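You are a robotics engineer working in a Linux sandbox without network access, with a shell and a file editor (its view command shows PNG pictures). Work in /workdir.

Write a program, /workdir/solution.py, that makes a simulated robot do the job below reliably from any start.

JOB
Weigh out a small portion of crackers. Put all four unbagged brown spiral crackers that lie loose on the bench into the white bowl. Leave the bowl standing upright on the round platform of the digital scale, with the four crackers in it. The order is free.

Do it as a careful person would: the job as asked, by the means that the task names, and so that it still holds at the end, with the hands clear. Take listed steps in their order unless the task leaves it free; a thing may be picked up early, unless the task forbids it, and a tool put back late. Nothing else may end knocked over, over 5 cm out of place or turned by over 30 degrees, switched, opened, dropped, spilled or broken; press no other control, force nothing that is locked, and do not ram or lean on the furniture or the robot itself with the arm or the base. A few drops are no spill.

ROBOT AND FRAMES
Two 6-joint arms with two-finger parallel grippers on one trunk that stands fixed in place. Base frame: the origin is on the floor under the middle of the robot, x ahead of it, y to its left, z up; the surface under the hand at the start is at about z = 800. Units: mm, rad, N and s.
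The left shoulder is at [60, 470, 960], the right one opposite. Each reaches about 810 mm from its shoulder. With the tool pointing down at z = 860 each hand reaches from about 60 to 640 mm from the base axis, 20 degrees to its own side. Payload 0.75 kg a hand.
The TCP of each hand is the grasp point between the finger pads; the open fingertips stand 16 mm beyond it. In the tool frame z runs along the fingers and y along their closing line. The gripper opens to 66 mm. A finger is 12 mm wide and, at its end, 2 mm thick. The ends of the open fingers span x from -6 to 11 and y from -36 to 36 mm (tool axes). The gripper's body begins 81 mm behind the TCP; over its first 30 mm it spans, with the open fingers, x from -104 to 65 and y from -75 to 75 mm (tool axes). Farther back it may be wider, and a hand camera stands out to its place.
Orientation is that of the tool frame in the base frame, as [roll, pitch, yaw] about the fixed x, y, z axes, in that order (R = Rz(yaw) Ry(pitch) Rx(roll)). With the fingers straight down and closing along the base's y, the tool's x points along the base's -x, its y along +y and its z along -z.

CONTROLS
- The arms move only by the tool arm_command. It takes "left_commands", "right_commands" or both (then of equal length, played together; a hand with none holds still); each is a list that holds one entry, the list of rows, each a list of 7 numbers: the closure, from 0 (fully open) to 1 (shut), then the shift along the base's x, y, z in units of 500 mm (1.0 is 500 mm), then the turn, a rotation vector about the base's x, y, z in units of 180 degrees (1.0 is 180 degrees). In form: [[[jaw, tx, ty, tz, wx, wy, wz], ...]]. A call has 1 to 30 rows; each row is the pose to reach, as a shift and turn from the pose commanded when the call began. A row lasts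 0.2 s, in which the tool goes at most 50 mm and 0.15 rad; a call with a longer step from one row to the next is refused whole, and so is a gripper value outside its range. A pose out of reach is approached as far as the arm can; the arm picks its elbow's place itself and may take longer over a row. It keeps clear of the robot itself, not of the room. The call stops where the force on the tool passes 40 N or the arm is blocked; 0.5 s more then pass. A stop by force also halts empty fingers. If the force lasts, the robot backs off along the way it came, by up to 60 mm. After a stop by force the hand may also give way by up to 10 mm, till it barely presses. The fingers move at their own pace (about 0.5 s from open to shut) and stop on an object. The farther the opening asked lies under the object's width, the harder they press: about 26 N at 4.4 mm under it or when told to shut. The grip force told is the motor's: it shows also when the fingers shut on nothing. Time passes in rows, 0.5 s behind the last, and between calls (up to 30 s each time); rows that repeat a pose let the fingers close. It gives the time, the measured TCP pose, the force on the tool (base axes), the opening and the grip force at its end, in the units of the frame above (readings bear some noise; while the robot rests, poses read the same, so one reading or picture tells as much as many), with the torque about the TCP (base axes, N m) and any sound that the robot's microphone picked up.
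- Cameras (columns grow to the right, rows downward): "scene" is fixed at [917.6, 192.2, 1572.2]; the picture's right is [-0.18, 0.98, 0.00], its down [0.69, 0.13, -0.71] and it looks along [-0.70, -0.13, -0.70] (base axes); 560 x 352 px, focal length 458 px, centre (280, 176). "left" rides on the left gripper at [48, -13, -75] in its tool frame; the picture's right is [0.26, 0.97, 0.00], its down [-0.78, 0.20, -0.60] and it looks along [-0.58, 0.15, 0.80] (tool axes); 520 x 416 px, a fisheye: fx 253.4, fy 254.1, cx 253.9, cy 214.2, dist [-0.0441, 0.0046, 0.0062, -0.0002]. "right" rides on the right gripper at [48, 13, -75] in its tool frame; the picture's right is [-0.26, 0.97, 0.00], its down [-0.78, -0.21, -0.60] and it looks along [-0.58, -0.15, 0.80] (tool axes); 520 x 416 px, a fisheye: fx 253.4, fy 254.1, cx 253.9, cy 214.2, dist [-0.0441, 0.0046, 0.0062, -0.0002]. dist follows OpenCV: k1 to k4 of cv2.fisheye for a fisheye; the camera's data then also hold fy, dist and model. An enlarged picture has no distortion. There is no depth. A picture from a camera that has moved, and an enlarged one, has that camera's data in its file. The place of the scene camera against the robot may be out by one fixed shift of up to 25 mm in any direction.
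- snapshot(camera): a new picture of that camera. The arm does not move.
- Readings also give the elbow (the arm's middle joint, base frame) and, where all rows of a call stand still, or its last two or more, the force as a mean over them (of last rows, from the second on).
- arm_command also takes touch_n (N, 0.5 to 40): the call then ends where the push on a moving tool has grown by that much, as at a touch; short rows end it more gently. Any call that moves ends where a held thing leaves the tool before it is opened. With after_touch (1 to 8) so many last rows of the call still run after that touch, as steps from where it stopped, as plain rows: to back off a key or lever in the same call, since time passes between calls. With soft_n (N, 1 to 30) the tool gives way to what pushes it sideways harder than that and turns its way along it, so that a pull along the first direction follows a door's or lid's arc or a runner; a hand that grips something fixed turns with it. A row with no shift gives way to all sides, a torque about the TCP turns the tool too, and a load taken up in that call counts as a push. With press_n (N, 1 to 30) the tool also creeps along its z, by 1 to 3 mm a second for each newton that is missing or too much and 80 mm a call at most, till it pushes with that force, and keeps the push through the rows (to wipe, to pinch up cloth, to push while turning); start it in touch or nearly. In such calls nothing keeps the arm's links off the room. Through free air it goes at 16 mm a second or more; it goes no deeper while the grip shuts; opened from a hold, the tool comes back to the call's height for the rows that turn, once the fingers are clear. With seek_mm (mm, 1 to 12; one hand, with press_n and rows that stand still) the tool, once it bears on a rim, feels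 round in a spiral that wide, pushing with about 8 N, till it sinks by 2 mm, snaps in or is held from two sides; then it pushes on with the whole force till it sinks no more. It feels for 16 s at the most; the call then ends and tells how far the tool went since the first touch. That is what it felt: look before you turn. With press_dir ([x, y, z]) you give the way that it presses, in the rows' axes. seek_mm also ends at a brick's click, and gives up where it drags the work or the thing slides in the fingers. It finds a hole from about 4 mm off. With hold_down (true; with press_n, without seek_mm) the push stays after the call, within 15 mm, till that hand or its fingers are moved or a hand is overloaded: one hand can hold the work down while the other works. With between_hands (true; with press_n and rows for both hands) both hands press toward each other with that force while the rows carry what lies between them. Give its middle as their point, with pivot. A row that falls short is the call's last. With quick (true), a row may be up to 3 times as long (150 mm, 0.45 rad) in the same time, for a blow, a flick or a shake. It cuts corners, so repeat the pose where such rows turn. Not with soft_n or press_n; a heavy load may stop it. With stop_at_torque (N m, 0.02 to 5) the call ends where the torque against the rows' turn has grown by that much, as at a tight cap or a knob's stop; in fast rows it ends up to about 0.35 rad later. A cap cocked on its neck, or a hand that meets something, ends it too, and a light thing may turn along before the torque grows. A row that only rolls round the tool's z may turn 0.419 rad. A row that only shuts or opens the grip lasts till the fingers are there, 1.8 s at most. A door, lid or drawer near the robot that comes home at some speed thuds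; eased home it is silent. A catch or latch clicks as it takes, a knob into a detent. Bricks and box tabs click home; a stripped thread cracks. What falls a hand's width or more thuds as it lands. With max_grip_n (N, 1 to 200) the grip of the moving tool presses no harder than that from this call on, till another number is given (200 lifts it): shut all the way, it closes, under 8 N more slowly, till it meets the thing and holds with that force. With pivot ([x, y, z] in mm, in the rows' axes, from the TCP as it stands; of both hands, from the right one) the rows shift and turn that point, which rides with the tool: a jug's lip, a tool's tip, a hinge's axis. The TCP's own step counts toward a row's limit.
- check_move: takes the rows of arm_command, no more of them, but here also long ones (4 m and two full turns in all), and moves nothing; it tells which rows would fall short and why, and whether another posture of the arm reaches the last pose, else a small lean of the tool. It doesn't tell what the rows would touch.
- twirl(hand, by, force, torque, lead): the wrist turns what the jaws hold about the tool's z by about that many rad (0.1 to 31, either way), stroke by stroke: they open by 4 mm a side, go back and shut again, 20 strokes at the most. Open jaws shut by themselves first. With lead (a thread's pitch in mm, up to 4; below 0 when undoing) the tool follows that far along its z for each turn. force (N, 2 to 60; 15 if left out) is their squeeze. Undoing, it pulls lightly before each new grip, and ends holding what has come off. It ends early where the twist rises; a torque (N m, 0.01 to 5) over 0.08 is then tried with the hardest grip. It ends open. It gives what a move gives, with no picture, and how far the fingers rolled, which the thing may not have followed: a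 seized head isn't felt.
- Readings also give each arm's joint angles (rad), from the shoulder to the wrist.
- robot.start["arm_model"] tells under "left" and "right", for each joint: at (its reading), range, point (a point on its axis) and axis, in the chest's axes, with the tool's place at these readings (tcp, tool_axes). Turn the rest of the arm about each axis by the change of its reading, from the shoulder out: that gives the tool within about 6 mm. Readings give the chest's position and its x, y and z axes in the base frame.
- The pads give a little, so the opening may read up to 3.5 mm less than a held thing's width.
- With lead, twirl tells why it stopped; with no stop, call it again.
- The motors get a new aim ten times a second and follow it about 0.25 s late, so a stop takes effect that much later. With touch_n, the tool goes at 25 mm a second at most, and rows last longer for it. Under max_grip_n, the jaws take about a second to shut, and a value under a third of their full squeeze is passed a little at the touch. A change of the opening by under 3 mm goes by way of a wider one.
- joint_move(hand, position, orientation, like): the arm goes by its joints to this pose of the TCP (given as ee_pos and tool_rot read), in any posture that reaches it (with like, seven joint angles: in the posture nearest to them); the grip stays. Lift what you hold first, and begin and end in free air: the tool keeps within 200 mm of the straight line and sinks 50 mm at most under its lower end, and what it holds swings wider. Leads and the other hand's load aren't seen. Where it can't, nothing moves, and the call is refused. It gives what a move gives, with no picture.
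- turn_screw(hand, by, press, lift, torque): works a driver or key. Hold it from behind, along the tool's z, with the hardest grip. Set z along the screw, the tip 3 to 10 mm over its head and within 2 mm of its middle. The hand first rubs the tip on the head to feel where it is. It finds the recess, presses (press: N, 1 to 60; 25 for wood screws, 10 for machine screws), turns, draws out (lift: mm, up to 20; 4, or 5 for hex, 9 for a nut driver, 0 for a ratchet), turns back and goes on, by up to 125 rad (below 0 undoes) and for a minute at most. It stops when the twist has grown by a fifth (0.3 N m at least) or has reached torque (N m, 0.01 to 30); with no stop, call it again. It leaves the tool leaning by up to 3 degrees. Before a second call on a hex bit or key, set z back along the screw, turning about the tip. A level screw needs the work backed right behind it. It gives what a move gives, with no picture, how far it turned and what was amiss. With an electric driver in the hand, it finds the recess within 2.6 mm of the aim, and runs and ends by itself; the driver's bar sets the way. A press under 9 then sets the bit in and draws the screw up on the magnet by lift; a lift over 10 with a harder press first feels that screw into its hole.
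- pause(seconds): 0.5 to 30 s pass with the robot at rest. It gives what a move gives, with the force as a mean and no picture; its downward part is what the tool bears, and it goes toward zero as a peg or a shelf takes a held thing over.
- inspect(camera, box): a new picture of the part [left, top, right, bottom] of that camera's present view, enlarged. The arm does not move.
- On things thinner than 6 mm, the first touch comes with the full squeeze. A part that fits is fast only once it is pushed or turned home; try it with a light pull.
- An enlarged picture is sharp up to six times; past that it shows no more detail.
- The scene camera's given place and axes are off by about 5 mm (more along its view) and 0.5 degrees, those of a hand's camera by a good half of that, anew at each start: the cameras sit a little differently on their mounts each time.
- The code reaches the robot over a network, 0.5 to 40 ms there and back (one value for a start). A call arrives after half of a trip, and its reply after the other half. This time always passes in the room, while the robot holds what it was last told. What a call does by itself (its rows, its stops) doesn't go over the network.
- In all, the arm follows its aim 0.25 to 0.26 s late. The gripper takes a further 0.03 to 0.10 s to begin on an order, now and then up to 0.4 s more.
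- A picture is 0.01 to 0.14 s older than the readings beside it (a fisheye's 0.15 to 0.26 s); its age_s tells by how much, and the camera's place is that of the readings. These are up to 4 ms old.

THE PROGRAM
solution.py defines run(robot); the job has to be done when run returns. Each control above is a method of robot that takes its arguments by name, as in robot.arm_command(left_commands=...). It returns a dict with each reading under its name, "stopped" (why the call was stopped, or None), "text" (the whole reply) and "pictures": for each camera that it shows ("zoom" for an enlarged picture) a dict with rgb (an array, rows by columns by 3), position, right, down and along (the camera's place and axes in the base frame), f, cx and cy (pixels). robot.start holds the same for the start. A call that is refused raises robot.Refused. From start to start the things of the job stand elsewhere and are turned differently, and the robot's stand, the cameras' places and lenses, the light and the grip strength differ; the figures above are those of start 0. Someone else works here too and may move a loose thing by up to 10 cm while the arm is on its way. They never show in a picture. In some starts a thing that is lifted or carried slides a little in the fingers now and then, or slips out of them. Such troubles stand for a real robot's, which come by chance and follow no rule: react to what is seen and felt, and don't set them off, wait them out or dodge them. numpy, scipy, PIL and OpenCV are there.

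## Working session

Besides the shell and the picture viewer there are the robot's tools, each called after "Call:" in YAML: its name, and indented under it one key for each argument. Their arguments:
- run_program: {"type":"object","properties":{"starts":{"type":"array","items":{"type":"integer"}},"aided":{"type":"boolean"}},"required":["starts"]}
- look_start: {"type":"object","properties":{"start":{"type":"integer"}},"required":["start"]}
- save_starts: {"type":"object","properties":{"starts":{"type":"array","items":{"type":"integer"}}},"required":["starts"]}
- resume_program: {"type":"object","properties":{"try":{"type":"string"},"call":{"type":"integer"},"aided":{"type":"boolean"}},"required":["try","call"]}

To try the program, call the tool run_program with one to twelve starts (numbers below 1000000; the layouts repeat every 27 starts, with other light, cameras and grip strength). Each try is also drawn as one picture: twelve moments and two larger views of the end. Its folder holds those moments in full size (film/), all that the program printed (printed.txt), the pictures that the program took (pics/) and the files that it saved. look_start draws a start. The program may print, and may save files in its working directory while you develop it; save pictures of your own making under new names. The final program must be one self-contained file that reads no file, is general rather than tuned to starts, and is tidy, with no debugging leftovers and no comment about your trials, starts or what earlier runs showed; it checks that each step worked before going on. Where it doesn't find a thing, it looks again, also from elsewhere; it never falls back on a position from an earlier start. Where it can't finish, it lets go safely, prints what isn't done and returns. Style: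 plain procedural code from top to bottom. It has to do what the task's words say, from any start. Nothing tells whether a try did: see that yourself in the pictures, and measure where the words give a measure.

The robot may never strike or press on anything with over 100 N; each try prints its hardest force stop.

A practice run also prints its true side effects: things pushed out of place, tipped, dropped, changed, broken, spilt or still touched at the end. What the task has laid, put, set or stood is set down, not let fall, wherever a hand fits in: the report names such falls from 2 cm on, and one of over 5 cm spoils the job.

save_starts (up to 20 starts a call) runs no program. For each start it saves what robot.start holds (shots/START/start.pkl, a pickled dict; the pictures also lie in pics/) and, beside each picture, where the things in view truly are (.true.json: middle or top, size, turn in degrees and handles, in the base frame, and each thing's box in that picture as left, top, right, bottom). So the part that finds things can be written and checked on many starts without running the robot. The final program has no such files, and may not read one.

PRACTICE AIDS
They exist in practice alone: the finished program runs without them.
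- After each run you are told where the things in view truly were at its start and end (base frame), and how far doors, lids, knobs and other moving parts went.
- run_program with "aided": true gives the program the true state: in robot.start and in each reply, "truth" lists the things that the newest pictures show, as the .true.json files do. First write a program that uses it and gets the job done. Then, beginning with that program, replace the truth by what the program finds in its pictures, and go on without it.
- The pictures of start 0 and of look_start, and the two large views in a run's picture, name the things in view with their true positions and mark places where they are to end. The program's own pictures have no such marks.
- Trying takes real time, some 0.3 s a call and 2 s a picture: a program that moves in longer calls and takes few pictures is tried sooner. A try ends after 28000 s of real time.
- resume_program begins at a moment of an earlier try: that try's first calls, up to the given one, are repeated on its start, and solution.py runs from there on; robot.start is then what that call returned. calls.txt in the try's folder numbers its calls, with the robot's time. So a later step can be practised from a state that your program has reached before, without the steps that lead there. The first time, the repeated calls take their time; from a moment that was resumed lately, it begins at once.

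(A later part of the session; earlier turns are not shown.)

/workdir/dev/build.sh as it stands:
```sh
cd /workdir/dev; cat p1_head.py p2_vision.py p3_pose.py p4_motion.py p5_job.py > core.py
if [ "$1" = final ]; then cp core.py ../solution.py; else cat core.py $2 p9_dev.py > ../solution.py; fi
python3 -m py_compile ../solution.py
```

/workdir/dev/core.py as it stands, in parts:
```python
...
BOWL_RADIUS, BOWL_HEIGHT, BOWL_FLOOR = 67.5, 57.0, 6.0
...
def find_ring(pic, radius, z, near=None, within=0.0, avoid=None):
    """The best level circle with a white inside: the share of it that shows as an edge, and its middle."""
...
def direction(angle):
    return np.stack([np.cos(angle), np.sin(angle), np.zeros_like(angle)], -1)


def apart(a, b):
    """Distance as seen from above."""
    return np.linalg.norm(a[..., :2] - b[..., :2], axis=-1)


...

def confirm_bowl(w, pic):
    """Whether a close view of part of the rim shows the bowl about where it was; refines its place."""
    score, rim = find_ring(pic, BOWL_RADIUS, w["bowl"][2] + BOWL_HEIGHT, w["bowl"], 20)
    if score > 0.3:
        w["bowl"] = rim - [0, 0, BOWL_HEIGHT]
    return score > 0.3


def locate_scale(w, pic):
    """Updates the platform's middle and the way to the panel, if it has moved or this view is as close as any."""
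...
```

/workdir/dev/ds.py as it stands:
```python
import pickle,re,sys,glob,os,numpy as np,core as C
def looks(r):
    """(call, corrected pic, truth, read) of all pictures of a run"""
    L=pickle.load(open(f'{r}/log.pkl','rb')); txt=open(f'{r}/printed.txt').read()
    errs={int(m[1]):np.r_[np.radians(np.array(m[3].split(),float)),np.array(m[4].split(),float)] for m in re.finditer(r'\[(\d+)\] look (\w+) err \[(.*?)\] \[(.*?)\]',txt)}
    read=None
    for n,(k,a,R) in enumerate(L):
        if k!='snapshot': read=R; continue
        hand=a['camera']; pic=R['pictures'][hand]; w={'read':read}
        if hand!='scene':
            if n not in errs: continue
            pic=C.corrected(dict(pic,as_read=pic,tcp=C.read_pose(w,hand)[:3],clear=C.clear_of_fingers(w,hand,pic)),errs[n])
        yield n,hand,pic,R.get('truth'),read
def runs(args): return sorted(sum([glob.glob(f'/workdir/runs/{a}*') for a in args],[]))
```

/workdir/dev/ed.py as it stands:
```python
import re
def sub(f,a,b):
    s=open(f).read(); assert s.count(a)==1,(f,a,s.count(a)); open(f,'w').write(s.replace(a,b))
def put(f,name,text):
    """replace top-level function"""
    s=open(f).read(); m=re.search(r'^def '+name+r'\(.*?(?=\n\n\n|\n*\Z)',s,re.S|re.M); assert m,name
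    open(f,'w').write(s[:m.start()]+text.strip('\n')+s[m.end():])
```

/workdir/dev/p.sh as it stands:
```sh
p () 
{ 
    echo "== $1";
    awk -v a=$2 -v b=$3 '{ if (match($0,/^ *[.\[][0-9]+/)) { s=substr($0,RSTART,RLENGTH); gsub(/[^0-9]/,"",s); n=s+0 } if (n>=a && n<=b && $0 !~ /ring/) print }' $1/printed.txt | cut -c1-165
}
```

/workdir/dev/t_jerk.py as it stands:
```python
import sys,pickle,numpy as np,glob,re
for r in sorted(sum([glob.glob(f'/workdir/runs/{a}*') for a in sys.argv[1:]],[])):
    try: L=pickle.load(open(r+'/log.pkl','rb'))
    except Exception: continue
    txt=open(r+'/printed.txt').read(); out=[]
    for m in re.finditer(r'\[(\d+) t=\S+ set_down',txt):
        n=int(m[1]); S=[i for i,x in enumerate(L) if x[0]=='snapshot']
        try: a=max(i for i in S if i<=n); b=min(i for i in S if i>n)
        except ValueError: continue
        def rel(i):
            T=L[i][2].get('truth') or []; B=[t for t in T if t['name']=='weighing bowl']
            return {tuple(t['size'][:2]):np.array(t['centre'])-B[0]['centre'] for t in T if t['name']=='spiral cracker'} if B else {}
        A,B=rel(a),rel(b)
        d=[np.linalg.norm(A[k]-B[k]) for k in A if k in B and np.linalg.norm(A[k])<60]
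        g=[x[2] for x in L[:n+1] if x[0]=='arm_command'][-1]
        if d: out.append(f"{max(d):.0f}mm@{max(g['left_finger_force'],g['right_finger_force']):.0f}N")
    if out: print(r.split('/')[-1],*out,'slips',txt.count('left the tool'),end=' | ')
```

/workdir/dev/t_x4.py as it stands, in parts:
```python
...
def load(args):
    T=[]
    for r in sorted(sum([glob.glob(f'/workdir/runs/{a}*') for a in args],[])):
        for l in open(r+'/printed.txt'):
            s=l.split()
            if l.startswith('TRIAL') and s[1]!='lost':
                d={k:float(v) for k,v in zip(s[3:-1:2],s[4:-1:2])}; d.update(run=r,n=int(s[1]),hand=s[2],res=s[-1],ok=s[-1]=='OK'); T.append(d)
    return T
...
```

View /tmp/m.png

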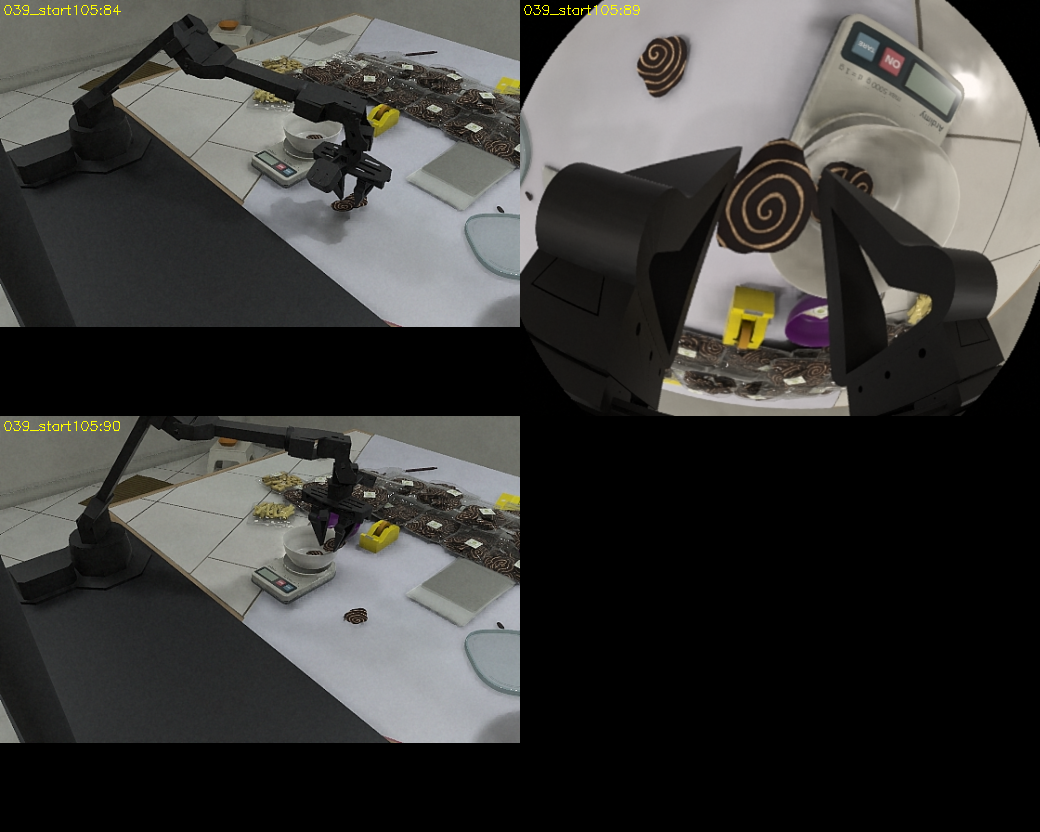

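```bash
cd /workdir/runs; grep -c "bowl isn't where" 02[5-9]*/printed.txt 03*/printed.txt | grep -v ':0'; grep -h -B1 '   confirm' 028*/printed.txt 029*/printed.txt 03[016]*/printed.txt | grep ring | awk '{print $3}' | sort -n | tr '\n' ' '; echo; cat ../dev/t_held.py; cat ../dev/t_ring.py
```

```text
039_start105/printed.txt:1
0.00 0.15 0.23 0.23 0.34 0.34 0.34 0.34 0.35 0.36 0.37 0.38 0.42 0.43 0.43 0.44 0.44 0.44 0.45 0.45 0.45 0.45 0.45 0.46 0.46 0.46 0.46 0.48 0.48 0.48 0.49 0.49 0.49 0.50 0.50 0.50 0.51 0.51 0.51 0.51 0.51 0.52 0.52 0.52 0.52 0.53 0.53 0.54 0.54 0.54 0.54 0.55 0.55 0.55 0.56 0.56 0.56 0.56 0.56 0.56 0.57 0.57 0.57 0.58 0.58 0.59 0.59 0.59 0.59 0.59 0.59 0.59 0.60 0.61 0.61 0.63 0.63 0.67 
import pickle,re,sys,numpy as np,core as C
np.set_printoptions(suppress=True,precision=1)
for r in sys.argv[1:]:
    L=pickle.load(open(f'/workdir/runs/{r}/log.pkl','rb')); txt=open(f'/workdir/runs/{r}/printed.txt').read()
    looks={int(m[1]):(m[2],np.r_[np.radians(np.array(m[3].split(),float)),np.array(m[4].split(),float)]) for m in re.finditer(r'\[(\d+)\] look (\w+) err \[(.*?)\] \[(.*?)\]',txt)}
    prev=None
    for n,(hand,err) in looks.items():
        read=next(L[i][2] for i in range(n,-1,-1) if L[i][0]!='snapshot'); w={'read':read}
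        pic=L[n][2]['pictures'][hand]; pic=C.corrected(dict(pic,as_read=pic,tcp=C.read_pose(w,hand)[:3],clear=C.clear_of_fingers(w,hand,pic)),err)
        T=[np.array(t['centre']) for t in L[n][2].get('truth',[]) if t['name']=='weighing bowl']
        if 0.8<read[hand+'_finger_gap']<9 and T and prev:
            z=857 if prev[1][2]<840 else 893
            b=C.find_ring(prev[0],67.5,z,prev[1],30)[1]-prev[1]
            out=[]
            for dz in (0,2,4,6):
                s,p=C.find_ring(pic,67.5,z+dz,prev[1]+b,25); u=C.rotation(C.read_pose(w,hand)).apply([1,0,0])[:2]; e=(p-b-T[0])[:2]
                out.append(f'{s:.2f} lat {e@u:5.1f} rad {e@[u[1],-u[0]]:5.1f}')
            print(r,n,'bias',b[:2],'moved',round((T[0]-prev[1])[:2]@u,1),' | '.join(out))
        if T: prev=(pic,T[0])
import sys,re,pickle,numpy as np,glob
runs=sorted(sum([glob.glob(f'/workdir/runs/{a}*') for a in sys.argv[1:]],[]))
rows=[]
for r in runs:
    try: L=pickle.load(open(r+'/log.pkl','rb'))
    except Exception: continue
    txt=open(r+'/printed.txt').read().split('\n')
    B=[];b=None
    for k,a,R in L:
        for t in R.get('truth') or []:
            if t['name']=='weighing bowl': b=np.array(t['centre'])
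        B.append(b)
    n=0
    for l in txt:
        m=re.match(r' *\[(\d+)\] look',l)
        if m: n=int(m[1])
        m=re.match(r' *ring 67.5 (\S+) \[(.*)\]',l)
        if m and n>20 and B[n] is not None:
            p=np.array(m[2].split(),float)
            if abs(p[2]-29-B[n][2])<8: rows.append((float(m[1]),np.linalg.norm(p[:2]-B[n][:2]),r.split('/')[-1],n))
print(len(rows))
for x in sorted(rows,reverse=True):
    if x[1]>10 and x[0]>.36: print('%.2f %.0f %s %d'%x)
s=np.array([x[:2] for x in rows]); print(np.histogram(s[s[:,1]<10,0],np.arange(.25,1,.05)))
```

```bash
cd /workdir/dev; cat > t_conf.py <<'EOF'
from ds import *
from multiprocessing import Pool
def f(r):
    out=[]
    try: G=list(looks(r))
    except Exception as e: return out
    txt=open(r+'/printed.txt').read()
    for n,hand,pic,T,read in G:
        if hand=='scene' or not T: continue
        if not (20<read[hand+'_finger_gap']<55 and read[hand+'_finger_force']>1): continue
        B=[np.array(t['centre']) for t in T if t['name']=='weighing bowl']
        if not B: continue
        out.append((r.split('/')[-1],n,hand,pic,B[0],read))
    return out
if __name__=='__main__':
    D=sum(Pool(2).map(f,runs(['027','028','029','030','031','036','039'])),[])
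    pickle.dump(D,open('/tmp/held.pkl','wb')); print(len(D))
EOF
python3 t_conf.py; cat > t_conf2.py <<'EOF'
import pickle,numpy as np,core as C
np.set_printoptions(suppress=True,precision=2,linewidth=200)
D=pickle.load(open('/tmp/held.pkl','rb')); R=[]
for r,n,hand,pic,B,read in D:
    z=857 if B[2]<840 else 893
    s=[C.find_ring(pic,67.5,z+dz,B,20) for dz in (-8,-4,0,4,8)]
    R.append((s[2][0],r,n,np.array([x[0] for x in s]),np.array([C.apart(x[1],B) for x in s]).round(),z))
for x in sorted(R,key=lambda x:x[0])[:25]: print(*x[1:])
print(np.mean([x[3] for x in R],0))
EOF
python3 t_conf2.py
```

```text
103
030_start22 436 [0.42 0.   0.   0.   0.  ] [  6. 134. 134. 134. 134.] 893
039_start105 89 [0.31 0.31 0.22 0.23 0.2 ] [ 2.  1. 12. 15. 17.] 893
029_start24 180 [0.26 0.25 0.24 0.26 0.24] [11.  9.  2.  3.  4.] 857
031_start106 225 [0.42 0.37 0.31 0.22 0.22] [ 8.  7.  6.  5. 18.] 893
030_start10 53 [0.44 0.44 0.39 0.3  0.25] [ 6.  6.  6.  6. 11.] 857
031_start102 171 [0.54 0.52 0.4  0.31 0.3 ] [ 7.  7.  7.  5. 19.] 857
031_start110 119 [0.34 0.35 0.4  0.47 0.43] [6. 4. 6. 7. 9.] 857
031_start108 248 [0.37 0.38 0.4  0.41 0.38] [14.  9.  5.  5.  6.] 893
029_start17 46 [0.4  0.43 0.41 0.4  0.34] [8. 7. 7. 5. 6.] 857
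029_start18 47 [0.6  0.57 0.41 0.39 0.34] [1. 2. 5. 6. 6.] 857
029_start25 148 [0.49 0.45 0.41 0.   0.  ] [  5.   9.  11. 134. 134.] 857
029_start18 145 [0.54 0.54 0.41 0.32 0.27] [3. 2. 1. 5. 7.] 857
029_start4 45 [0.35 0.38 0.42 0.44 0.43] [13.  5.  5.  5.  2.] 857
029_start4 77 [0.41 0.4  0.42 0.49 0.43] [4. 4. 2. 3. 4.] 857
029_start18 86 [0.57 0.52 0.42 0.36 0.34] [3. 2. 3. 6. 9.] 857
031_start102 111 [0.57 0.54 0.43 0.33 0.3 ] [ 5.  5.  5.  5. 15.] 857
039_start105 199 [0.49 0.49 0.44 0.35 0.25] [9. 6. 4. 4. 2.] 893
029_start15 45 [0.54 0.53 0.44 0.34 0.3 ] [ 3.  3.  4.  9. 16.] 857
031_start110 49 [0.38 0.42 0.44 0.5  0.43] [ 2.  2.  6.  9. 11.] 857
039_start105 162 [0.43 0.45 0.44 0.3  0.3 ] [ 7.  4.  1.  4. 12.] 893
031_start110 234 [0.5  0.47 0.44 0.28 0.  ] [  7.   7.   9.   6. 134.] 893
031_start108 254 [0.37 0.39 0.45 0.51 0.45] [4. 5. 3. 4. 4.] 893
029_start21 159 [0.4  0.43 0.46 0.52 0.51] [13.  6.  3.  3.  3.] 857
029_start23 81 [0.46 0.45 0.46 0.39 0.32] [6. 3. 2. 4. 8.] 857
028_start0 99 [0.36 0.42 0.46 0.42 0.37] [7. 2. 1. 1. 1.] 857
[0.48 0.5  0.5  0.44 0.37]
```

```bash
cd /workdir/dev; cat > t_conf3.py <<'EOF'
import pickle,numpy as np,core as C
np.set_printoptions(suppress=True,precision=2,linewidth=200)
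D=pickle.load(open('/tmp/held.pkl','rb')); N=[];P=[]
rng=np.random.default_rng(0)
for r,n,hand,pic,B,read in D:
    z=857 if B[2]<840 else 893
    s=[C.find_ring(pic,67.5,z+dz,B,20) for dz in (-6,0,6)]; k=np.argmax([x[0] for x in s]); P.append((s[1][0],s[k][0],C.apart(s[1][1],B),C.apart(s[k][1],B)))
    for _ in range(6):
        c=B+C.direction(rng.uniform(0,7))*rng.uniform(45,100)
        s=[C.find_ring(pic,67.5,z+dz,c,20)[0] for dz in (-6,0,6)]; N.append((s[1],max(s)))
N=np.array(N);P=np.array(P)
print('null',np.percentile(N,[50,90,95,99,100],axis=0).T); print('pos',np.sort(P[:,:2],0)[:10].T); print(np.percentile(P[:,2:],[50,90,97],axis=0).T)
EOF
python3 t_conf3.py
```

```text
null [[0.04 0.12 0.16 0.19 0.23]
 [0.05 0.14 0.18 0.22 0.26]]
pos [[0.   0.22 0.24 0.31 0.39 0.4  0.4  0.4  0.41 0.41]
 [0.26 0.32 0.4  0.4  0.41 0.42 0.44 0.44 0.45 0.46]]
[[ 3.7   8.66 11.21]
 [ 4.13  7.76  9.88]]
```

```bash
cd /workdir/dev; python3 - <<'EOF'
from ed import *
put('p5_job.py','confirm_bowl','''
def confirm_bowl(w, pic):
    """Whether a close view of part of the rim shows the bowl about where it was; refines its place."""
    levels = w["bowl"][2] + BOWL_HEIGHT + np.array([-6, 0, 6])  # so close, an error in the hand's height tells
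    score, rim = max((find_ring(pic, BOWL_RADIUS, z, w["bowl"], 20) for z in levels), key=lambda ring: ring[0])
    if score > 0.25:
        w["bowl"] = np.r_[rim[:2], w["bowl"][2]]
    return score > 0.25
''')
EOF
sh build.sh; awk 'length>120' core.py
```

```text
(no output)
```

Call:
run_program:
  starts: [106,111,112,113,114,115,116,117,118,119]
  aided: true

```text
start 106: the program ran to its end; ended at 288 s after 223 calls; force stops 0; side effects: none; picture: runs/040_start106/film.png
truly, at the start (base frame, mm): spiral cracker middle [450.0, -125.0, 802.0], turned 100.0 degrees; weighing bowl middle [265.0, -74.0, 828.0], turned 4.0 degrees; spiral cracker middle [271.0, -300.0, 803.0], turned 58.0 degrees; spiral cracker middle [295.0, -200.0, 803.0], turned -149.0 degrees; spiral cracker middle [427.0, 239.0, 803.0], turned 2.0 degrees; round scale platform middle [430.0, 120.0, 831.0], turned -90.0 degrees; power key middle [330.0, 101.0, 826.0], slid to -0.0 (shut 0.0, open 2.0); tare key middle [330.0, 78.0, 826.0], slid to -0.0 (shut 0.0, open 2.0); digital scale middle [400.0, 120.0, 814.0], turned -90.0 degrees; bucket lid middle [422.0, -522.0, 981.0], turned -90.0 degrees; see-through lid middle [513.0, -341.0, 806.0], turned -42.0 degrees; round flowered jar middle [419.0, -518.0, 886.0], turned 110.0 degrees; cracker crumb middle [595.0, -276.0, 803.0], turned -90.0 degrees; label bowl middle [623.0, 193.0, 822.0], turned -90.0 degrees; zip bag bundle middle [647.0, -159.0, 806.0], turned -91.0 degrees; snack label middle [627.0, 191.0, 810.0], turned -112.0 degrees
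truly, at the end (base frame, mm): weighing bowl middle [428.0, 117.0, 864.0], turned 11.0 degrees; spiral cracker middle [422.0, 108.0, 858.0], turned -53.0 degrees; round scale platform middle [430.0, 119.0, 831.0], turned -90.0 degrees; bucket lid middle [422.0, -522.0, 981.0], turned -90.0 degrees; round flowered jar middle [419.0, -518.0, 886.0], turned 110.0 degrees; see-through lid middle [513.0, -341.0, 806.0], turned -42.0 degrees; cheese stick bag middle [552.0, 384.0, 813.0], turned 132.0 degrees; power key middle [330.0, 101.0, 826.0], slid to -0.0 (shut 0.0, open 2.0); digital scale middle [400.0, 120.0, 814.0], turned -90.0 degrees; tare key middle [330.0, 78.0, 826.0], slid to -0.0 (shut 0.0, open 2.0)
truly, parts that move: power key slides from 0 (shut) to 2 (open) mm: -0 at the start, -0 to -0 on the way, -0 at the end; tare key slides from 0 (shut) to 2 (open) mm: -0 at the start, -0 to -0 on the way, -0 at the end; tape roll turns from 0 (shut) to 360 (open) degrees: 0 at the start, 0 to 0 on the way, 0 at the end

start 111: the program ran to its end; ended at 333 s after 256 calls; force stops 0; side effects: none; picture: runs/040_start111/film.png
truly, at the start (base frame, mm): spiral cracker middle [440.0, -279.0, 802.0], turned -50.0 degrees; weighing bowl middle [330.0, -148.0, 828.0], turned 176.0 degrees; spiral cracker middle [274.0, -313.0, 803.0], turned -21.0 degrees; spiral cracker middle [404.0, -429.0, 803.0], turned 60.0 degrees; spiral cracker middle [387.0, 264.0, 803.0], turned 0.0 degrees; round scale platform middle [480.0, 20.0, 831.0], turned -90.0 degrees; power key middle [380.0, 1.0, 826.0], slid to -0.0 (shut 0.0, open 2.0); tare key middle [380.0, -22.0, 826.0], slid to -0.0 (shut 0.0, open 2.0); digital scale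 middle [450.0, 20.0, 814.0], turned -90.0 degrees; bucket lid middle [472.0, -622.0, 981.0], turned -90.0 degrees; see-through lid middle [563.0, -441.0, 806.0], turned -42.0 degrees; round flowered jar middle [469.0, -618.0, 886.0], turned 110.0 degrees; label bowl middle [673.0, 93.0, 822.0], turned -90.0 degrees
truly, at the end (base frame, mm): weighing bowl middle [475.0, 14.0, 864.0], turned 177.0 degrees; spiral cracker middle [478.0, 15.0, 852.0], turned 33.0 degrees; spiral cracker middle [469.0, 17.0, 858.0], turned -10.0 degrees; round scale platform middle [480.0, 21.0, 831.0], turned -90.0 degrees; bucket lid middle [472.0, -622.0, 981.0], turned -90.0 degrees; round flowered jar middle [469.0, -618.0, 886.0], turned 110.0 degrees; see-through lid middle [563.0, -441.0, 806.0], turned -42.0 degrees
truly, parts that move: power key slides from 0 (shut) to 2 (open) mm: -0 at the start, -0 to -0 on the way, -0 at the end; tare key slides from 0 (shut) to 2 (open) mm: -0 at the start, -0 to -0 on the way, -0 at the end; left stock cupboard door turns from 0 (shut) to 108 (open) degrees: 0 at the start, 0 to 0 on the way, 0 at the end; right stock cupboard door turns from 0 (shut) to 108 (open) degrees: 0 at the start, 0 to 0 on the way, 0 at the end; tape roll turns from 0 (shut) to 360 (open) degrees: 0 at the start, 0 to 0 on the way, 0 at the end; second bag cabinet drawer slides from 0 (shut) to 455 (open) mm: 0 at the start, 0 to 0 on the way, 0 at the end

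start 112: the program ran to its end; ended at 417 s after 315 calls; force stops 0; side effects: none; picture: runs/040_start112/film.png
truly, at the start (base frame, mm): spiral cracker middle [467.0, -99.0, 802.0], turned -127.0 degrees; weighing bowl middle [332.0, -54.0, 828.0], turned 95.0 degrees; spiral cracker middle [314.0, -245.0, 803.0], turned -104.0 degrees; spiral cracker middle [385.0, -175.0, 803.0], turned -173.0 degrees; spiral cracker middle [454.0, 416.0, 803.0], turned 52.0 degrees; round scale platform middle [480.0, 170.0, 831.0], turned -90.0 degrees; power key middle [380.0, 151.0, 826.0], slid to -0.0 (shut 0.0, open 2.0); tare key middle [380.0, 128.0, 826.0], slid to -0.0 (shut 0.0, open 2.0); digital scale middle [450.0, 170.0, 814.0], turned -90.0 degrees; see-through lid middle [563.0, -291.0, 806.0], turned -42.0 degrees; bucket lid middle [472.0, -472.0, 981.0], turned -90.0 degrees; round flowered jar middle [469.0, -468.0, 886.0], turned 110.0 degrees; cracker crumb middle [645.0, -226.0, 803.0], turned -90.0 degrees; label bowl middle [672.0, 243.0, 822.0], turned -90.0 degrees; snack label middle [676.0, 241.0, 810.0], turned -112.0 degrees; zip bag bundle middle [697.0, -109.0, 806.0], turned -91.0 degrees
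truly, at the end (base frame, mm): spiral cracker middle [485.0, 162.0, 842.0], turned -74.0 degrees; weighing bowl middle [484.0, 162.0, 864.0], turned 95.0 degrees; spiral cracker middle [481.0, 161.0, 852.0], turned -141.0 degrees; spiral cracker middle [487.0, 161.0, 847.0], turned -141.0 degrees; spiral cracker middle [477.0, 162.0, 858.0], turned 165.0 degrees; round scale platform middle [480.0, 169.0, 831.0], turned -90.0 degrees; bucket lid middle [472.0, -472.0, 981.0], turned -90.0 degrees; round flowered jar middle [469.0, -468.0, 886.0], turned 110.0 degrees; digital scale middle [450.0, 170.0, 814.0], turned -90.0 degrees; see-through lid middle [563.0, -291.0, 806.0], turned -42.0 degrees
truly, parts that move: power key slides from 0 (shut) to 2 (open) mm: -0 at the start, -0 to -0 on the way, -0 at the end; tare key slides from 0 (shut) to 2 (open) mm: -0 at the start, -0 to -0 on the way, -0 at the end; tape roll turns from 0 (shut) to 360 (open) degrees: 0 at the start, 0 to 0 on the way, 0 at the end

start 113: the program ran to its end; ended at 327 s after 257 calls; force stops 0; side effects: none; picture: runs/040_start113/film.png
truly, at the start (base frame, mm): spiral cracker middle [467.0, -174.0, 802.0], turned 75.0 degrees; weighing bowl middle [425.0, -46.0, 828.0], turned 95.0 degrees; spiral cracker middle [378.0, -205.0, 803.0], turned 94.0 degrees; spiral cracker middle [277.0, -222.0, 803.0], turned 172.0 degrees; spiral cracker middle [431.0, 238.0, 803.0], turned 92.0 degrees; round scale platform middle [480.0, 120.0, 831.0], turned -90.0 degrees; tare key middle [380.0, 78.0, 826.0], slid to -0.0 (shut 0.0, open 2.0); power key middle [380.0, 101.0, 826.0], slid to -0.0 (shut 0.0, open 2.0); digital scale middle [450.0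, 120.0, 814.0], turned -90.0 degrees; bucket lid middle [472.0, -522.0, 981.0], turned -90.0 degrees; see-through lid middle [563.0, -341.0, 806.0], turned -42.0 degrees; round flowered jar middle [469.0, -518.0, 886.0], turned 110.0 degrees
truly, at the end (base frame, mm): spiral cracker middle [474.0, 116.0, 842.0], turned 62.0 degrees; weighing bowl middle [479.0, 118.0, 864.0], turned 104.0 degrees; spiral cracker middle [476.0, 114.0, 847.0], turned 40.0 degrees; spiral cracker middle [473.0, 118.0, 853.0], turned 170.0 degrees; spiral cracker middle [469.0, 125.0, 857.0], turned 148.0 degrees; round scale platform middle [480.0, 119.0, 831.0], turned -90.0 degrees; bucket lid middle [472.0, -522.0, 981.0], turned -90.0 degrees; round flowered jar middle [469.0, -518.0, 886.0], turned 110.0 degrees; see-through lid middle [563.0, -341.0, 806.0], turned -42.0 degrees; power key middle [380.0, 101.0, 826.0], slid to -0.0 (shut 0.0, open 2.0); tare key middle [380.0, 78.0, 826.0], slid to -0.0 (shut 0.0, open 2.0)
truly, parts that move: tare key slides from 0 (shut) to 2 (open) mm: -0 at the start, -0 to -0 on the way, -0 at the end; power key slides from 0 (shut) to 2 (open) mm: -0 at the start, -0 to -0 on the way, -0 at the end; tape roll turns from 0 (shut) to 360 (open) degrees: 0 at the start, 0 to 0 on the way, 0 at the end

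start 114: the program ran to its end; ended at 448 s after 341 calls; force stops 0; side effects: none; picture: runs/040_start114/film.png
truly, at the start (base frame, mm): spiral cracker middle [490.0, -3.0, 802.0], turned -116.0 degrees; weighing bowl middle [360.0, 0.0, 828.0], turned -90.0 degrees; spiral cracker middle [266.0, -125.0, 803.0], turned -65.0 degrees; spiral cracker middle [278.0, -218.0, 803.0], turned 53.0 degrees; spiral cracker middle [355.0, 346.0, 803.0], turned -103.0 degrees; round scale platform middle [480.0, 170.0, 831.0], turned -90.0 degrees; power key middle [380.0, 151.0, 826.0], slid to -0.0 (shut 0.0, open 2.0); tare key middle [380.0, 128.0, 826.0], slid to -0.0 (shut 0.0, open 2.0); digital scale middle [450.0, 170.0, 814.0], turned -90.0 degrees; label bowl middle [672.0, 243.0, 822.0], turned -90.0 degrees; snack label middle [665.0, 247.0, 809.0], turned -80.0 degrees; label backing middle [664.0, 249.0, 808.0], turned -30.0 degrees; label backing middle [665.0, 247.0, 809.0], turned -80.0 degrees; snack label middle [670.0, 235.0, 809.0], turned -65.0 degrees; label backing middle [670.0, 235.0, 808.0], turned -65.0 degrees; snack label middle [676.0, 241.0, 810.0], turned -112.0 degrees
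truly, at the end (base frame, mm): spiral cracker middle [494.0, 155.0, 848.0], turned -87.0 degrees; weighing bowl middle [482.0, 168.0, 864.0], turned -73.0 degrees; spiral cracker middle [484.0, 168.0, 849.0], turned 20.0 degrees; spiral cracker middle [467.0, 168.0, 851.0], turned 24.0 degrees; round scale platform middle [481.0, 169.0, 831.0], turned -90.0 degrees; bucket lid middle [472.0, -472.0, 981.0], turned -90.0 degrees; round flowered jar middle [469.0, -468.0, 886.0], turned 110.0 degrees; power key middle [380.0, 151.0, 826.0], slid to -0.0 (shut 0.0, open 2.0); tare key middle [380.0, 128.0, 826.0], slid to -0.0 (shut 0.0, open 2.0); digital scale middle [450.0, 170.0, 814.0], turned -90.0 degrees; see-through lid middle [563.0, -291.0, 806.0], turned -42.0 degrees
truly, parts that move: power key slides from 0 (shut) to 2 (open) mm: -0 at the start, -0 to -0 on the way, -0 at the end; tare key slides from 0 (shut) to 2 (open) mm: -0 at the start, -0 to -0 on the way, -0 at the end; tape roll turns from 0 (shut) to 360 (open) degrees: 0 at the start, 0 to 0 on the way, 0 at the end

start 115: the program ran to its end; ended at 297 s after 227 calls; force stops 0; side effects: none; picture: runs/040_start115/film.png
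truly, at the start (base frame, mm): spiral cracker middle [480.0, -175.0, 802.0], turned 166.0 degrees; weighing bowl middle [339.0, -89.0, 828.0], turned -107.0 degrees; spiral cracker middle [446.0, -236.0, 803.0], turned 8.0 degrees; spiral cracker middle [357.0, -333.0, 803.0], turned 25.0 degrees; spiral cracker middle [308.0, 272.0, 803.0], turned -132.0 degrees; round scale platform middle [480.0, 70.0, 831.0], turned -90.0 degrees; power key middle [380.0, 51.0, 826.0], slid to -0.0 (shut 0.0, open 2.0); tare key middle [380.0, 28.0, 826.0], slid to -0.0 (shut 0.0, open 2.0); digital scale middle [450.0, 70.0, 814.0], turned -90.0 degrees; bucket lid middle [472.0, -572.0, 981.0], turned -90.0 degrees; see-through lid middle [563.0, -391.0, 806.0], turned -42.0 degrees; round flowered jar middle [469.0, -568.0, 886.0], turned 110.0 degrees; cracker crumb middle [645.0, -326.0, 803.0], turned -90.0 degrees
truly, at the end (base frame, mm): spiral cracker middle [480.0, 55.0, 842.0], turned -111.0 degrees; weighing bowl middle [482.0, 59.0, 864.0], turned -107.0 degrees; spiral cracker middle [483.0, 54.0, 847.0], turned 76.0 degrees; spiral cracker middle [475.0, 59.0, 852.0], turned 48.0 degrees; spiral cracker middle [487.0, 59.0, 857.0], turned -31.0 degrees; round scale platform middle [480.0, 69.0, 831.0], turned -90.0 degrees; bucket lid middle [472.0, -572.0, 981.0], turned -90.0 degrees; round flowered jar middle [469.0, -568.0, 886.0], turned 110.0 degrees; see-through lid middle [563.0, -391.0, 806.0], turned -42.0 degrees
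truly, parts that move: power key slides from 0 (shut) to 2 (open) mm: -0 at the start, -0 to -0 on the way, -0 at the end; tare key slides from 0 (shut) to 2 (open) mm: -0 at the start, -0 to -0 on the way, -0 at the end; tape roll turns from 0 (shut) to 360 (open) degrees: 0 at the start, 0 to 0 on the way, 0 at the end

start 116: the program ran to its end; ended at 297 s after 229 calls; force stops 0; side effects: none; picture: runs/040_start116/film.png
truly, at the start (base frame, mm): spiral cracker middle [479.0, -139.0, 802.0], turned -90.0 degrees; weighing bowl middle [373.0, -7.0, 828.0], turned 65.0 degrees; spiral cracker middle [305.0, -162.0, 803.0], turned 108.0 degrees; spiral cracker middle [391.0, -242.0, 803.0], turned 104.0 degrees; spiral cracker middle [322.0, 274.0, 803.0], turned -160.0 degrees; round scale platform middle [480.0, 170.0, 831.0], turned -90.0 degrees; tare key middle [380.0, 128.0, 826.0], slid to -0.0 (shut 0.0, open 2.0); power key middle [380.0, 151.0, 826.0], slid to -0.0 (shut 0.0, open 2.0); digital scale middle [450.0, 170.0, 814.0], turned -90.0 degrees; bucket lid middle [472.0, -472.0, 981.0], turned -90.0 degrees; see-through lid middle [563.0, -291.0, 806.0], turned -42.0 degrees; round flowered jar middle [469.0, -468.0, 886.0], turned 110.0 degrees; label bowl middle [673.0, 243.0, 822.0], turned -90.0 degrees; snack label middle [666.0, 247.0, 809.0], turned -80.0 degrees; label backing middle [666.0, 247.0, 809.0], turned -80.0 degrees; label backing middle [665.0, 249.0, 808.0], turned -30.0 degrees
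truly, at the end (base frame, mm): spiral cracker middle [484.0, 163.0, 847.0], turned -91.0 degrees; weighing bowl middle [486.0, 165.0, 864.0], turned 77.0 degrees; spiral cracker middle [480.0, 160.0, 852.0], turned 51.0 degrees; spiral cracker middle [481.0, 158.0, 858.0], turned -153.0 degrees; round scale platform middle [480.0, 169.0, 831.0], turned -90.0 degrees; bucket lid middle [472.0, -472.0, 981.0], turned -90.0 degrees; round flowered jar middle [469.0, -468.0, 886.0], turned 110.0 degrees; power key middle [380.0, 151.0, 826.0], slid to -0.0 (shut 0.0, open 2.0); tare key middle [380.0, 128.0, 826.0], slid to -0.0 (shut 0.0, open 2.0); digital scale middle [450.0, 170.0, 814.0], turned -90.0 degrees; see-through lid middle [563.0, -291.0, 806.0], turned -42.0 degrees
truly, parts that move: tare key slides from 0 (shut) to 2 (open) mm: -0 at the start, -0 to -0 on the way, -0 at the end; power key slides from 0 (shut) to 2 (open) mm: -0 at the start, -0 to -0 on the way, -0 at the end

start 117: the program ran to its end; ended at 324 s after 252 calls; force stops 0; side effects: none; picture: runs/040_start117/film.png
truly, at the start (base frame, mm): spiral cracker middle [467.0, -104.0, 802.0], turned -169.0 degrees; weighing bowl middle [345.0, -32.0, 828.0], turned 4.0 degrees; spiral cracker middle [379.0, -152.0, 803.0], turned -3.0 degrees; spiral cracker middle [389.0, -304.0, 803.0], turned -79.0 degrees; spiral cracker middle [473.0, 375.0, 803.0], turned -81.0 degrees; round scale platform middle [480.0, 120.0, 831.0], turned -90.0 degrees; power key middle [380.0, 101.0, 826.0], slid to -0.0 (shut 0.0, open 2.0); tare key middle [380.0, 78.0, 826.0], slid to -0.0 (shut 0.0, open 2.0); digital scale middle [450.0, 120.0, 814.0], turned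 -90.0 degrees; see-through lid middle [563.0, -341.0, 806.0], turned -42.0 degrees; label bowl middle [673.0, 193.0, 822.0], turned -90.0 degrees; snack label middle [677.0, 191.0, 810.0], turned -112.0 degrees; bucket lid middle [472.0, -522.0, 981.0], turned -90.0 degrees; cracker crumb middle [645.0, -276.0, 803.0], turned -90.0 degrees; round flowered jar middle [469.0, -518.0, 886.0], turned 110.0 degrees; zip bag bundle middle [697.0, -159.0, 806.0], turned -91.0 degrees
truly, at the end (base frame, mm): spiral cracker middle [488.0, 104.0, 842.0], turned -88.0 degrees; weighing bowl middle [483.0, 116.0, 864.0], turned 12.0 degrees; spiral cracker middle [495.0, 125.0, 850.0], turned -135.0 degrees; spiral cracker middle [487.0, 114.0, 857.0], turned -37.0 degrees; round scale platform middle [480.0, 119.0, 831.0], turned -90.0 degrees; bucket lid middle [472.0, -522.0, 981.0], turned -90.0 degrees; round flowered jar middle [469.0, -518.0, 886.0], turned 110.0 degrees; see-through lid middle [563.0, -341.0, 806.0], turned -42.0 degrees; power key middle [380.0, 101.0, 826.0], slid to -0.0 (shut 0.0, open 2.0); tare key middle [380.0, 78.0, 826.0], slid to -0.0 (shut 0.0, open 2.0); digital scale middle [450.0, 120.0, 814.0], turned -90.0 degrees
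truly, parts that move: power key slides from 0 (shut) to 2 (open) mm: -0 at the start, -0 to -0 on the way, -0 at the end; tare key slides from 0 (shut) to 2 (open) mm: -0 at the start, -0 to -0 on the way, -0 at the end; tape roll turns from 0 (shut) to 360 (open) degrees: 0 at the start, 0 to 0 on the way, 0 at the end

start 118: the program ran to its end; ended at 334 s after 249 calls; force stops 0; side effects: none; picture: runs/040_start118/film.png
truly, at the start (base frame, mm): spiral cracker middle [479.0, -139.0, 802.0], turned -90.0 degrees; weighing bowl middle [360.0, -56.0, 828.0], turned 74.0 degrees; spiral cracker middle [300.0, -251.0, 803.0], turned -174.0 degrees; spiral cracker middle [397.0, -290.0, 803.0], turned -54.0 degrees; spiral cracker middle [401.0, 402.0, 803.0], turned 122.0 degrees; round scale platform middle [480.0, 170.0, 831.0], turned -90.0 degrees; tare key middle [380.0, 128.0, 826.0], slid to -0.0 (shut 0.0, open 2.0); power key middle [380.0, 151.0, 826.0], slid to -0.0 (shut 0.0, open 2.0); digital scale middle [450.0, 170.0, 814.0], turned -90.0 degrees; label bowl middle [673.0, 243.0, 822.0], turned -90.0 degrees; snack label middle [666.0, 247.0, 809.0], turned -80.0 degrees; snack label middle [677.0, 241.0, 810.0], turned -112.0 degrees; label backing middle [677.0, 241.0, 810.0], turned -112.0 degrees; bucket lid middle [472.0, -472.0, 981.0], turned -90.0 degrees
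truly, at the end (base frame, mm): spiral cracker middle [478.0, 156.0, 842.0], turned -93.0 degrees; weighing bowl middle [484.0, 167.0, 864.0], turned 77.0 degrees; spiral cracker middle [494.0, 176.0, 848.0], turned -161.0 degrees; spiral cracker middle [486.0, 168.0, 857.0], turned -173.0 degrees; round scale platform middle [481.0, 169.0, 831.0], turned -90.0 degrees; bucket lid middle [472.0, -472.0, 981.0], turned -90.0 degrees; round flowered jar middle [469.0, -468.0, 886.0], turned 110.0 degrees; tare key middle [380.0, 128.0, 826.0], slid to -0.0 (shut 0.0, open 2.0); digital scale middle [450.0, 170.0, 814.0], turned -90.0 degrees; see-through lid middle [563.0, -291.0, 806.0], turned -42.0 degrees
truly, parts that move: tare key slides from 0 (shut) to 2 (open) mm: -0 at the start, -0 to -0 on the way, -0 at the end; power key slides from 0 (shut) to 2 (open) mm: -0 at the start, -0 to -0 on the way, -0 at the end; tape roll turns from 0 (shut) to 360 (open) degrees: 0 at the start, 0 to 0 on the way, 0 at the end

start 119: the program ran to its end; ended at 359 s after 271 calls; force stops 0; side effects: spiral cracker was let fall 3 cm into its place; picture: runs/040_start119/film.png
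truly, at the start (base frame, mm): spiral cracker middle [451.0, -126.0, 802.0], turned -167.0 degrees; weighing bowl middle [314.0, -98.0, 828.0], turned 25.0 degrees; spiral cracker middle [271.0, -257.0, 803.0], turned -164.0 degrees; spiral cracker middle [333.0, -321.0, 803.0], turned 3.0 degrees; spiral cracker middle [392.0, 364.0, 803.0], turned -148.0 degrees; round scale platform middle [430.0, 120.0, 831.0], turned -90.0 degrees; power key middle [330.0, 101.0, 826.0], slid to -0.0 (shut 0.0, open 2.0); tare key middle [330.0, 78.0, 826.0], slid to -0.0 (shut 0.0, open 2.0); digital scale middle [400.0, 120.0, 814.0], turned -90.0 degrees; bucket lid middle [422.0, -522.0, 981.0], turned -90.0 degrees; label bowl middle [623.0, 193.0, 822.0], turned -90.0 degrees; snack label middle [616.0, 197.0, 809.0], turned -80.0 degrees; label backing middle [616.0, 197.0, 809.0], turned -80.0 degrees; label backing middle [615.0, 199.0, 808.0], turned -30.0 degrees; snack label middle [621.0, 185.0, 809.0], turned -65.0 degrees; snack label middle [627.0, 191.0, 810.0], turned -112.0 degrees
truly, at the end (base frame, mm): spiral cracker middle [455.0, 91.0, 854.0], turned -18.0 degrees; weighing bowl middle [439.0, 122.0, 864.0], turned 40.0 degrees; spiral cracker middle [443.0, 102.0, 851.0], turned -135.0 degrees; spiral cracker middle [442.0, 119.0, 850.0], turned 38.0 degrees; spiral cracker middle [437.0, 140.0, 850.0], turned 164.0 degrees; round scale platform middle [431.0, 119.0, 831.0], turned -90.0 degrees; bucket lid middle [422.0, -522.0, 981.0], turned -90.0 degrees; round flowered jar middle [419.0, -518.0, 886.0], turned 110.0 degrees; see-through lid middle [513.0, -341.0, 806.0], turned -42.0 degrees; cheese stick bag middle [552.0, 384.0, 813.0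], turned 132.0 degrees; power key middle [330.0, 101.0, 826.0], slid to -0.0 (shut 0.0, open 2.0); digital scale middle [400.0, 120.0, 814.0], turned -90.0 degrees; tare key middle [330.0, 78.0, 826.0], slid to -0.0 (shut 0.0, open 2.0)
truly, parts that move: power key slides from 0 (shut) to 2 (open) mm: -0 at the start, -0 to -0 on the way, -0 at the end; tare key slides from 0 (shut) to 2 (open) mm: -0 at the start, -0 to -0 on the way, -0 at the end; tape roll turns from 0 (shut) to 360 (open) degrees: 0 at the start, 0 to 0 on the way, 0 at the end
```

```bash
cd /workdir/dev; python3 rep.py 040; python3 t_jerk.py 040
```

```text
040_start106 224 38r:47.9/4 73r:39.4/3 109r:34.3/3 148l:38.8/3 178l:2.4/17
      bowl off [-2. -2. 33.] 0 slides 0 touch ['0.8', '1.1', '1.6', '-0.2', '-1.3']
     222 Done: the bowl stands on the scale with the four crackers in it.
040_start111 257 40r:39.2/4 99r:35.0/6 138r:45.0/4 170r:2.2/17 220l:37.0/2
      bowl off [-5. -7. 33.] 0 slides 1 touch ['0.6', '1.3', '0.7', '1.4', '-2.3', '1.7']
     255 Done: the bowl stands on the scale with the four crackers in it.
040_start112 316 68r:38.6/4 103r:44.9/4 137r:35.1/2 169l:2.7/16 220l:41.0/4 282l:40.2/3
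      bowl off [ 4. -7. 33.] 0 slides 2 touch ['2.4', '3.5', '3.5', '2.9', '-2.4', '0.9', '1.7', '0.7']
     228 Setback: stopped in row 9 (left hand): the held thing left the tool; the commanded pose is now the measured on
     314 Done: the bowl stands on the scale with the four crackers in it.
040_start113 258 36r:39.6/4 73r:35.4/3 132r:45.6/3 171l:38.7/2 201l:3.6/16
      bowl off [-1. -1. 33.] 0 slides 1 touch ['2.8', '1.4', '2.3', '2.8', '2.9', '-1.6']
     256 Done: the bowl stands on the scale with the four crackers in it.
040_start114 342 96r:34.9/5 134r:38.9/4 192r:45.1/2 221r:44.9/2 252l:2.2/14 306l:35.7/4
      bowl off [ 1. -1. 33.] 0 slides 3 touch ['-0.1', '2.4', '2.4', '1.8', '1.5', '2.', '2.9', '-0.8', '2.6']
     196 Setback: stopped in row 7 (right hand): the held thing left the tool; the commanded pose is now the measured o
     340 Done: the bowl stands on the scale with the four crackers in it.
040_start115 228 38r:42.1/4 73r:35.1/5 110r:40.3/4 142l:3.4/16 192l:40.8/3
      bowl off [  2. -10.  33.] 0 slides 0 touch ['1.2', '2.', '1.3', '-2.2', '2.6']
     226 Done: the bowl stands on the scale with the four crackers in it.
040_start116 230 39r:35.0/4 77r:38.4/3 114r:40.3/4 146l:2.3/15 196l:38.4/3
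      bowl off [ 6. -4. 33.] 0 slides 0 touch ['0.5', '2.2', '1.1', '-0.3', '1.3']
     228 Done: the bowl stands on the scale with the four crackers in it.
040_start117 253 66r:40.0/2 103r:34.4/6 138r:41.2/2 171l:2.5/17 216l:40.6/2
      bowl off [ 3. -3. 33.] 0 slides 1 touch ['-1.3', '1.3', '2.3', '1.5', '3.3', '1.6']
     251 Done: the bowl stands on the scale with the four crackers in it.
040_start118 250 40r:38.2/3 74r:34.6/4 136r:45.2/4 168l:3.4/16 214l:37.1/3
      bowl off [ 3. -2. 33.] 0 slides 1 touch ['0.5', '1.6', '1.1', '2.4', '-1.3', '2.4']
     248 Done: the bowl stands on the scale with the four crackers in it.
040_start119 272 37r:38.6/2 72r:35.4/2 131r:40.0/2 158r:44.9/4 189l:2.3/16 237l:38.6/2
      bowl off [ 8.  3. 33.] 0 slides 1 touch ['3.4', '1.8', '1.1', '1.7', '1.3', '-0.2', '1.8']
     134 Setback: the cracker isn't held across its width
     247 Setback: stopped in row 5 (left hand): the held thing left the tool; the commanded pose is now the measured on
     270 Done: the bowl stands on the scale with the four crackers in it.
040_start106 4mm@17N slips 0 | 040_start111 1mm@17N slips 0 | 040_start112 1mm@16N slips 1 | 040_start113 1mm@16N slips 0 | 040_start114 25mm@14N slips 1 | 040_start115 1mm@16N slips 0 | 040_start116 2mm@15N slips 0 | 040_start117 13mm@17N slips 0 | 040_start118 4mm@16N slips 0 | 040_start119 32mm@16N slips 1 | 
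```

```bash
cd /workdir/runs; . ../dev/p.sh; p 036_start105 101 113; p 040_start119 240 252; grep -n 'left the tool' 031_start107/printed.txt; python3 ../dev/rep.py 031_start107
```

```text
== 036_start105
    .101 r true [ 246.4 -152.   833.7] [ -2.7  -0.8 104.8] lag [-4.5 -8.5 -7. ] [-1.8  2.5  0.1] F [ -1.3  -0.3 -10.4] gap 41.1 2.2
    .102 r true [ 247.6 -149.6  837.9] [ -2.2  -1.  104.8] lag [-4.5 -8.4 -6.8] [-1.7  2.6  0.2] F [-1.  -1.1 -9.7] gap 41.1 1.4
[102 t=124.2] lay_in_bowl right
      TRUTH [('spiral', [248, -155, 823], 0)]
   watch False [343.   -3.9 800. ]
   release right [294.6 -66.2 885.7] [ -4.1  -2.  116. ] [324.4 -26.7 879.7] [ -4.1  -2.  116. ] [342.4  -2.7 832.2] [ -4.1  -2.  116. ] 0.4
    .104 r true [ 259.3 -128.5  850.3] [ -1.   -2.  106.4] lag [-2.3 -4.4  5.6] [-0.1  1.7 -0.6] F [ -5.9 -12.6   1.2] gap 41.1 2.1
    .105 r true [ 259.2 -130.4  871.6] [ -2.8  -1.2 106.9] lag [-2.1 -6.5 -8.6] [-2.   2.5 -0.2] F [-0.6 -1.1 -8.9] gap 41.1 2.4
    .106 r true [ 260.2 -127.3  887.5] [ -0.8  -2.1 106.9] lag [-1.2 -5.3 -6.8] [-1.7  2.4  0.2] F [ 2.6  2.5 -7.3] gap 41.1 1.3
    .107 r true [293.3 -66.1 897. ] [ -2.6  -2.5 115.8] lag [-2.2 -5.   4.3] [-0.2  1.7 -0.2] F [ -9.2 -16.9  -1.9] gap 41.1 1.7
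      TRUTH [('spiral', [296, -71, 881], 1)]
  [108] look right err [-0.8  1.3  3.1] [-1.2 -0.5  1. ] links 51 8
Setback: stopped in row 5 (right hand): the held thing left the tool; the commanded pose is now the measured one
[109 t=130.3] recover
[109 t=130.3] let_go right 22
    .110 r true [330.5 -17.  849. ] [ -5.5  -1.4 116.3] lag [-1.1 -0.5  0.8] [-0.   0.  -0.1] F [12.9 22.4 -2.7] gap 49.8 0.1
    .111 r true [329.9  -4.3 953.2] [ -4.9  -1.9 116.3] lag [2.1 3.3 4.6] [ 0.5 -0.5 -0.3] F [ -6.3 -11.8  -8.9] gap 49.8 0.1
    .112 r true [329.4  -4.  953.4] [ -4.9  -1.9 116.4] lag [1.6 3.6 4.8] [ 0.5 -0.5 -0.1] F [ 7.3 13.1  1. ] gap 66.0 0.1
    .113 r true [ 313.2   -9.3 1017.2] [  0.   -5.8 116.6] lag [3.2 7.  2.6] [ 0.1 -0.1  0.1] F [14.4 25.7  7.3] gap 66.0 0.1
      TRUTH [('spiral', [340, -3, 806], 0), ('weighi', [341, -5, 828], 0), ('spiral', [317, -41, 825], 57)]
== 040_start119
    .240 l true [400.7 368.2 833.1] [-1.3  2.8 28.1] lag [-8.2  2.9 -5.5] [-0.1  1.  -0.1] F [-2.2  0.  -9.7] gap 38.6 2.2
    .241 l true [404.4 367.6 838.4] [-1.2  2.4 28.2] lag [-7.8  3.  -5. ] [ 0.   1.2 -0.1] F [-3.1  0.7 -9.5] gap 38.6 2.7
[241 t=318.6] lay_in_bowl left
      TRUTH [('spiral', [392, 364, 824], 0)]
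   watch True [440.1 120.8 836. ]
   release left [443.  199.7 921.7] [  2.2   4.  -28.3] [441.9 150.2 915.7] [  2.2   4.  -28.3] [441.2 120.2 875.2] [  2.2   4.  -28.3] 0.1
    .243 l true [422.4 299.8 847.6] [-0.7  2.2  5.4] lag [-4.3  4.4  4.1] [-0.8 -0.2  0.5] F [-13.6   6.6   0.1] gap 38.6 2.6
    .244 l true [420.4 298.3 909. ] [-0.1  4.   4.7] lag [-5.6  3.1 -8.6] [0.  1.4 0.1] F [-2.1  1.1 -8.4] gap 38.6 2.2
    .245 l true [422.6 298.5 923.6] [-0.6  2.   5.1] lag [-5.4  1.7 -6.8] [ 0.2  1.3 -0.1] F [ 3.5 -1.7 -4.4] gap 38.6 2.5
    .246 l true [443.3 200.4 931.1] [  1.4   4.1 -28.3] lag [-3.5  2.1  2.9] [-0.7  0.6  0.2] F [-15.2  12.2  -4.2] gap 38.6 2.4
      TRUTH [('spiral', [432, 207, 917], 2)]
  [247] look left err [-1.5  0.   3.9] [-0.5 -4.   1.1] links 47 7
Setback: stopped in row 5 (left hand): the held thing left the tool; the commanded pose is now the measured one
[248 t=327.0] recover
[248 t=327.0] let_go left 22
    .249 l true [441.7 125.5 885.1] [  2.9   4.9 -28.5] lag [-0.7  1.5 -0.8] [ 0.4  0.1 -0.1] F [ 7.4 -6.4 -0.3] gap 49.9 0.0
    .250 l true [450.8 121.7 991.6] [  2.5   4.3 -29.1] lag [0.6 0.7 7.2] [-0.5 -0.5  0.1] F [-22.9  19.6  -9.2] gap 49.9 0.0
    .251 l true [451.2 121.5 991.9] [  2.6   4.3 -29. ] lag [1.  0.5 7.5] [-0.4 -0.6  0.1] F [-18.7  16.4  -8. ] gap 65.8 0.0
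    .252 l true [ 447.   123.2 1008.6] [  0.2   2.5 -99.2] lag [ 4.  -0.5 -7.7] [0.4 2.7 0.4] F [ 24.9 -20.1   8.5] gap 65.8 0.0
      TRUTH [('spiral', [442, 119, 850], 25), ('spiral', [437, 140, 850], 22)]
265:Setback: stopped in row 5 (right hand): the held thing left the tool; the commanded pose is now the measured one
031_start107 233 37r:35.0/3 76r:39.1/4 134r:46.0/4 165l:1.9/33 213l:38.4/3
      bowl off [ 8.  3. 33.] 0 slides 1 touch ['2.3', '1.1', '1.7', '1.3', '0.3', '2.1']
     144 Setback: stopped in row 5 (right hand): the held thing left the tool; the commanded pose is now the measured o
     231 Done: the bowl stands on the scale with the four crackers in it.
```

```bash
cd /workdir/dev; sh build.sh final; cd ..; grep -n -i -E 'truth|pickle|open\(|DEV' solution.py; python3 -m pyflakes solution.py 2>&1 | head; wc solution.py; md5sum solution.py
```

```text
python3.13: No module named pyflakes
 1274  7873 61432 solution.py
60c0c3a54601918ba7d03aed309a0519  solution.py
```

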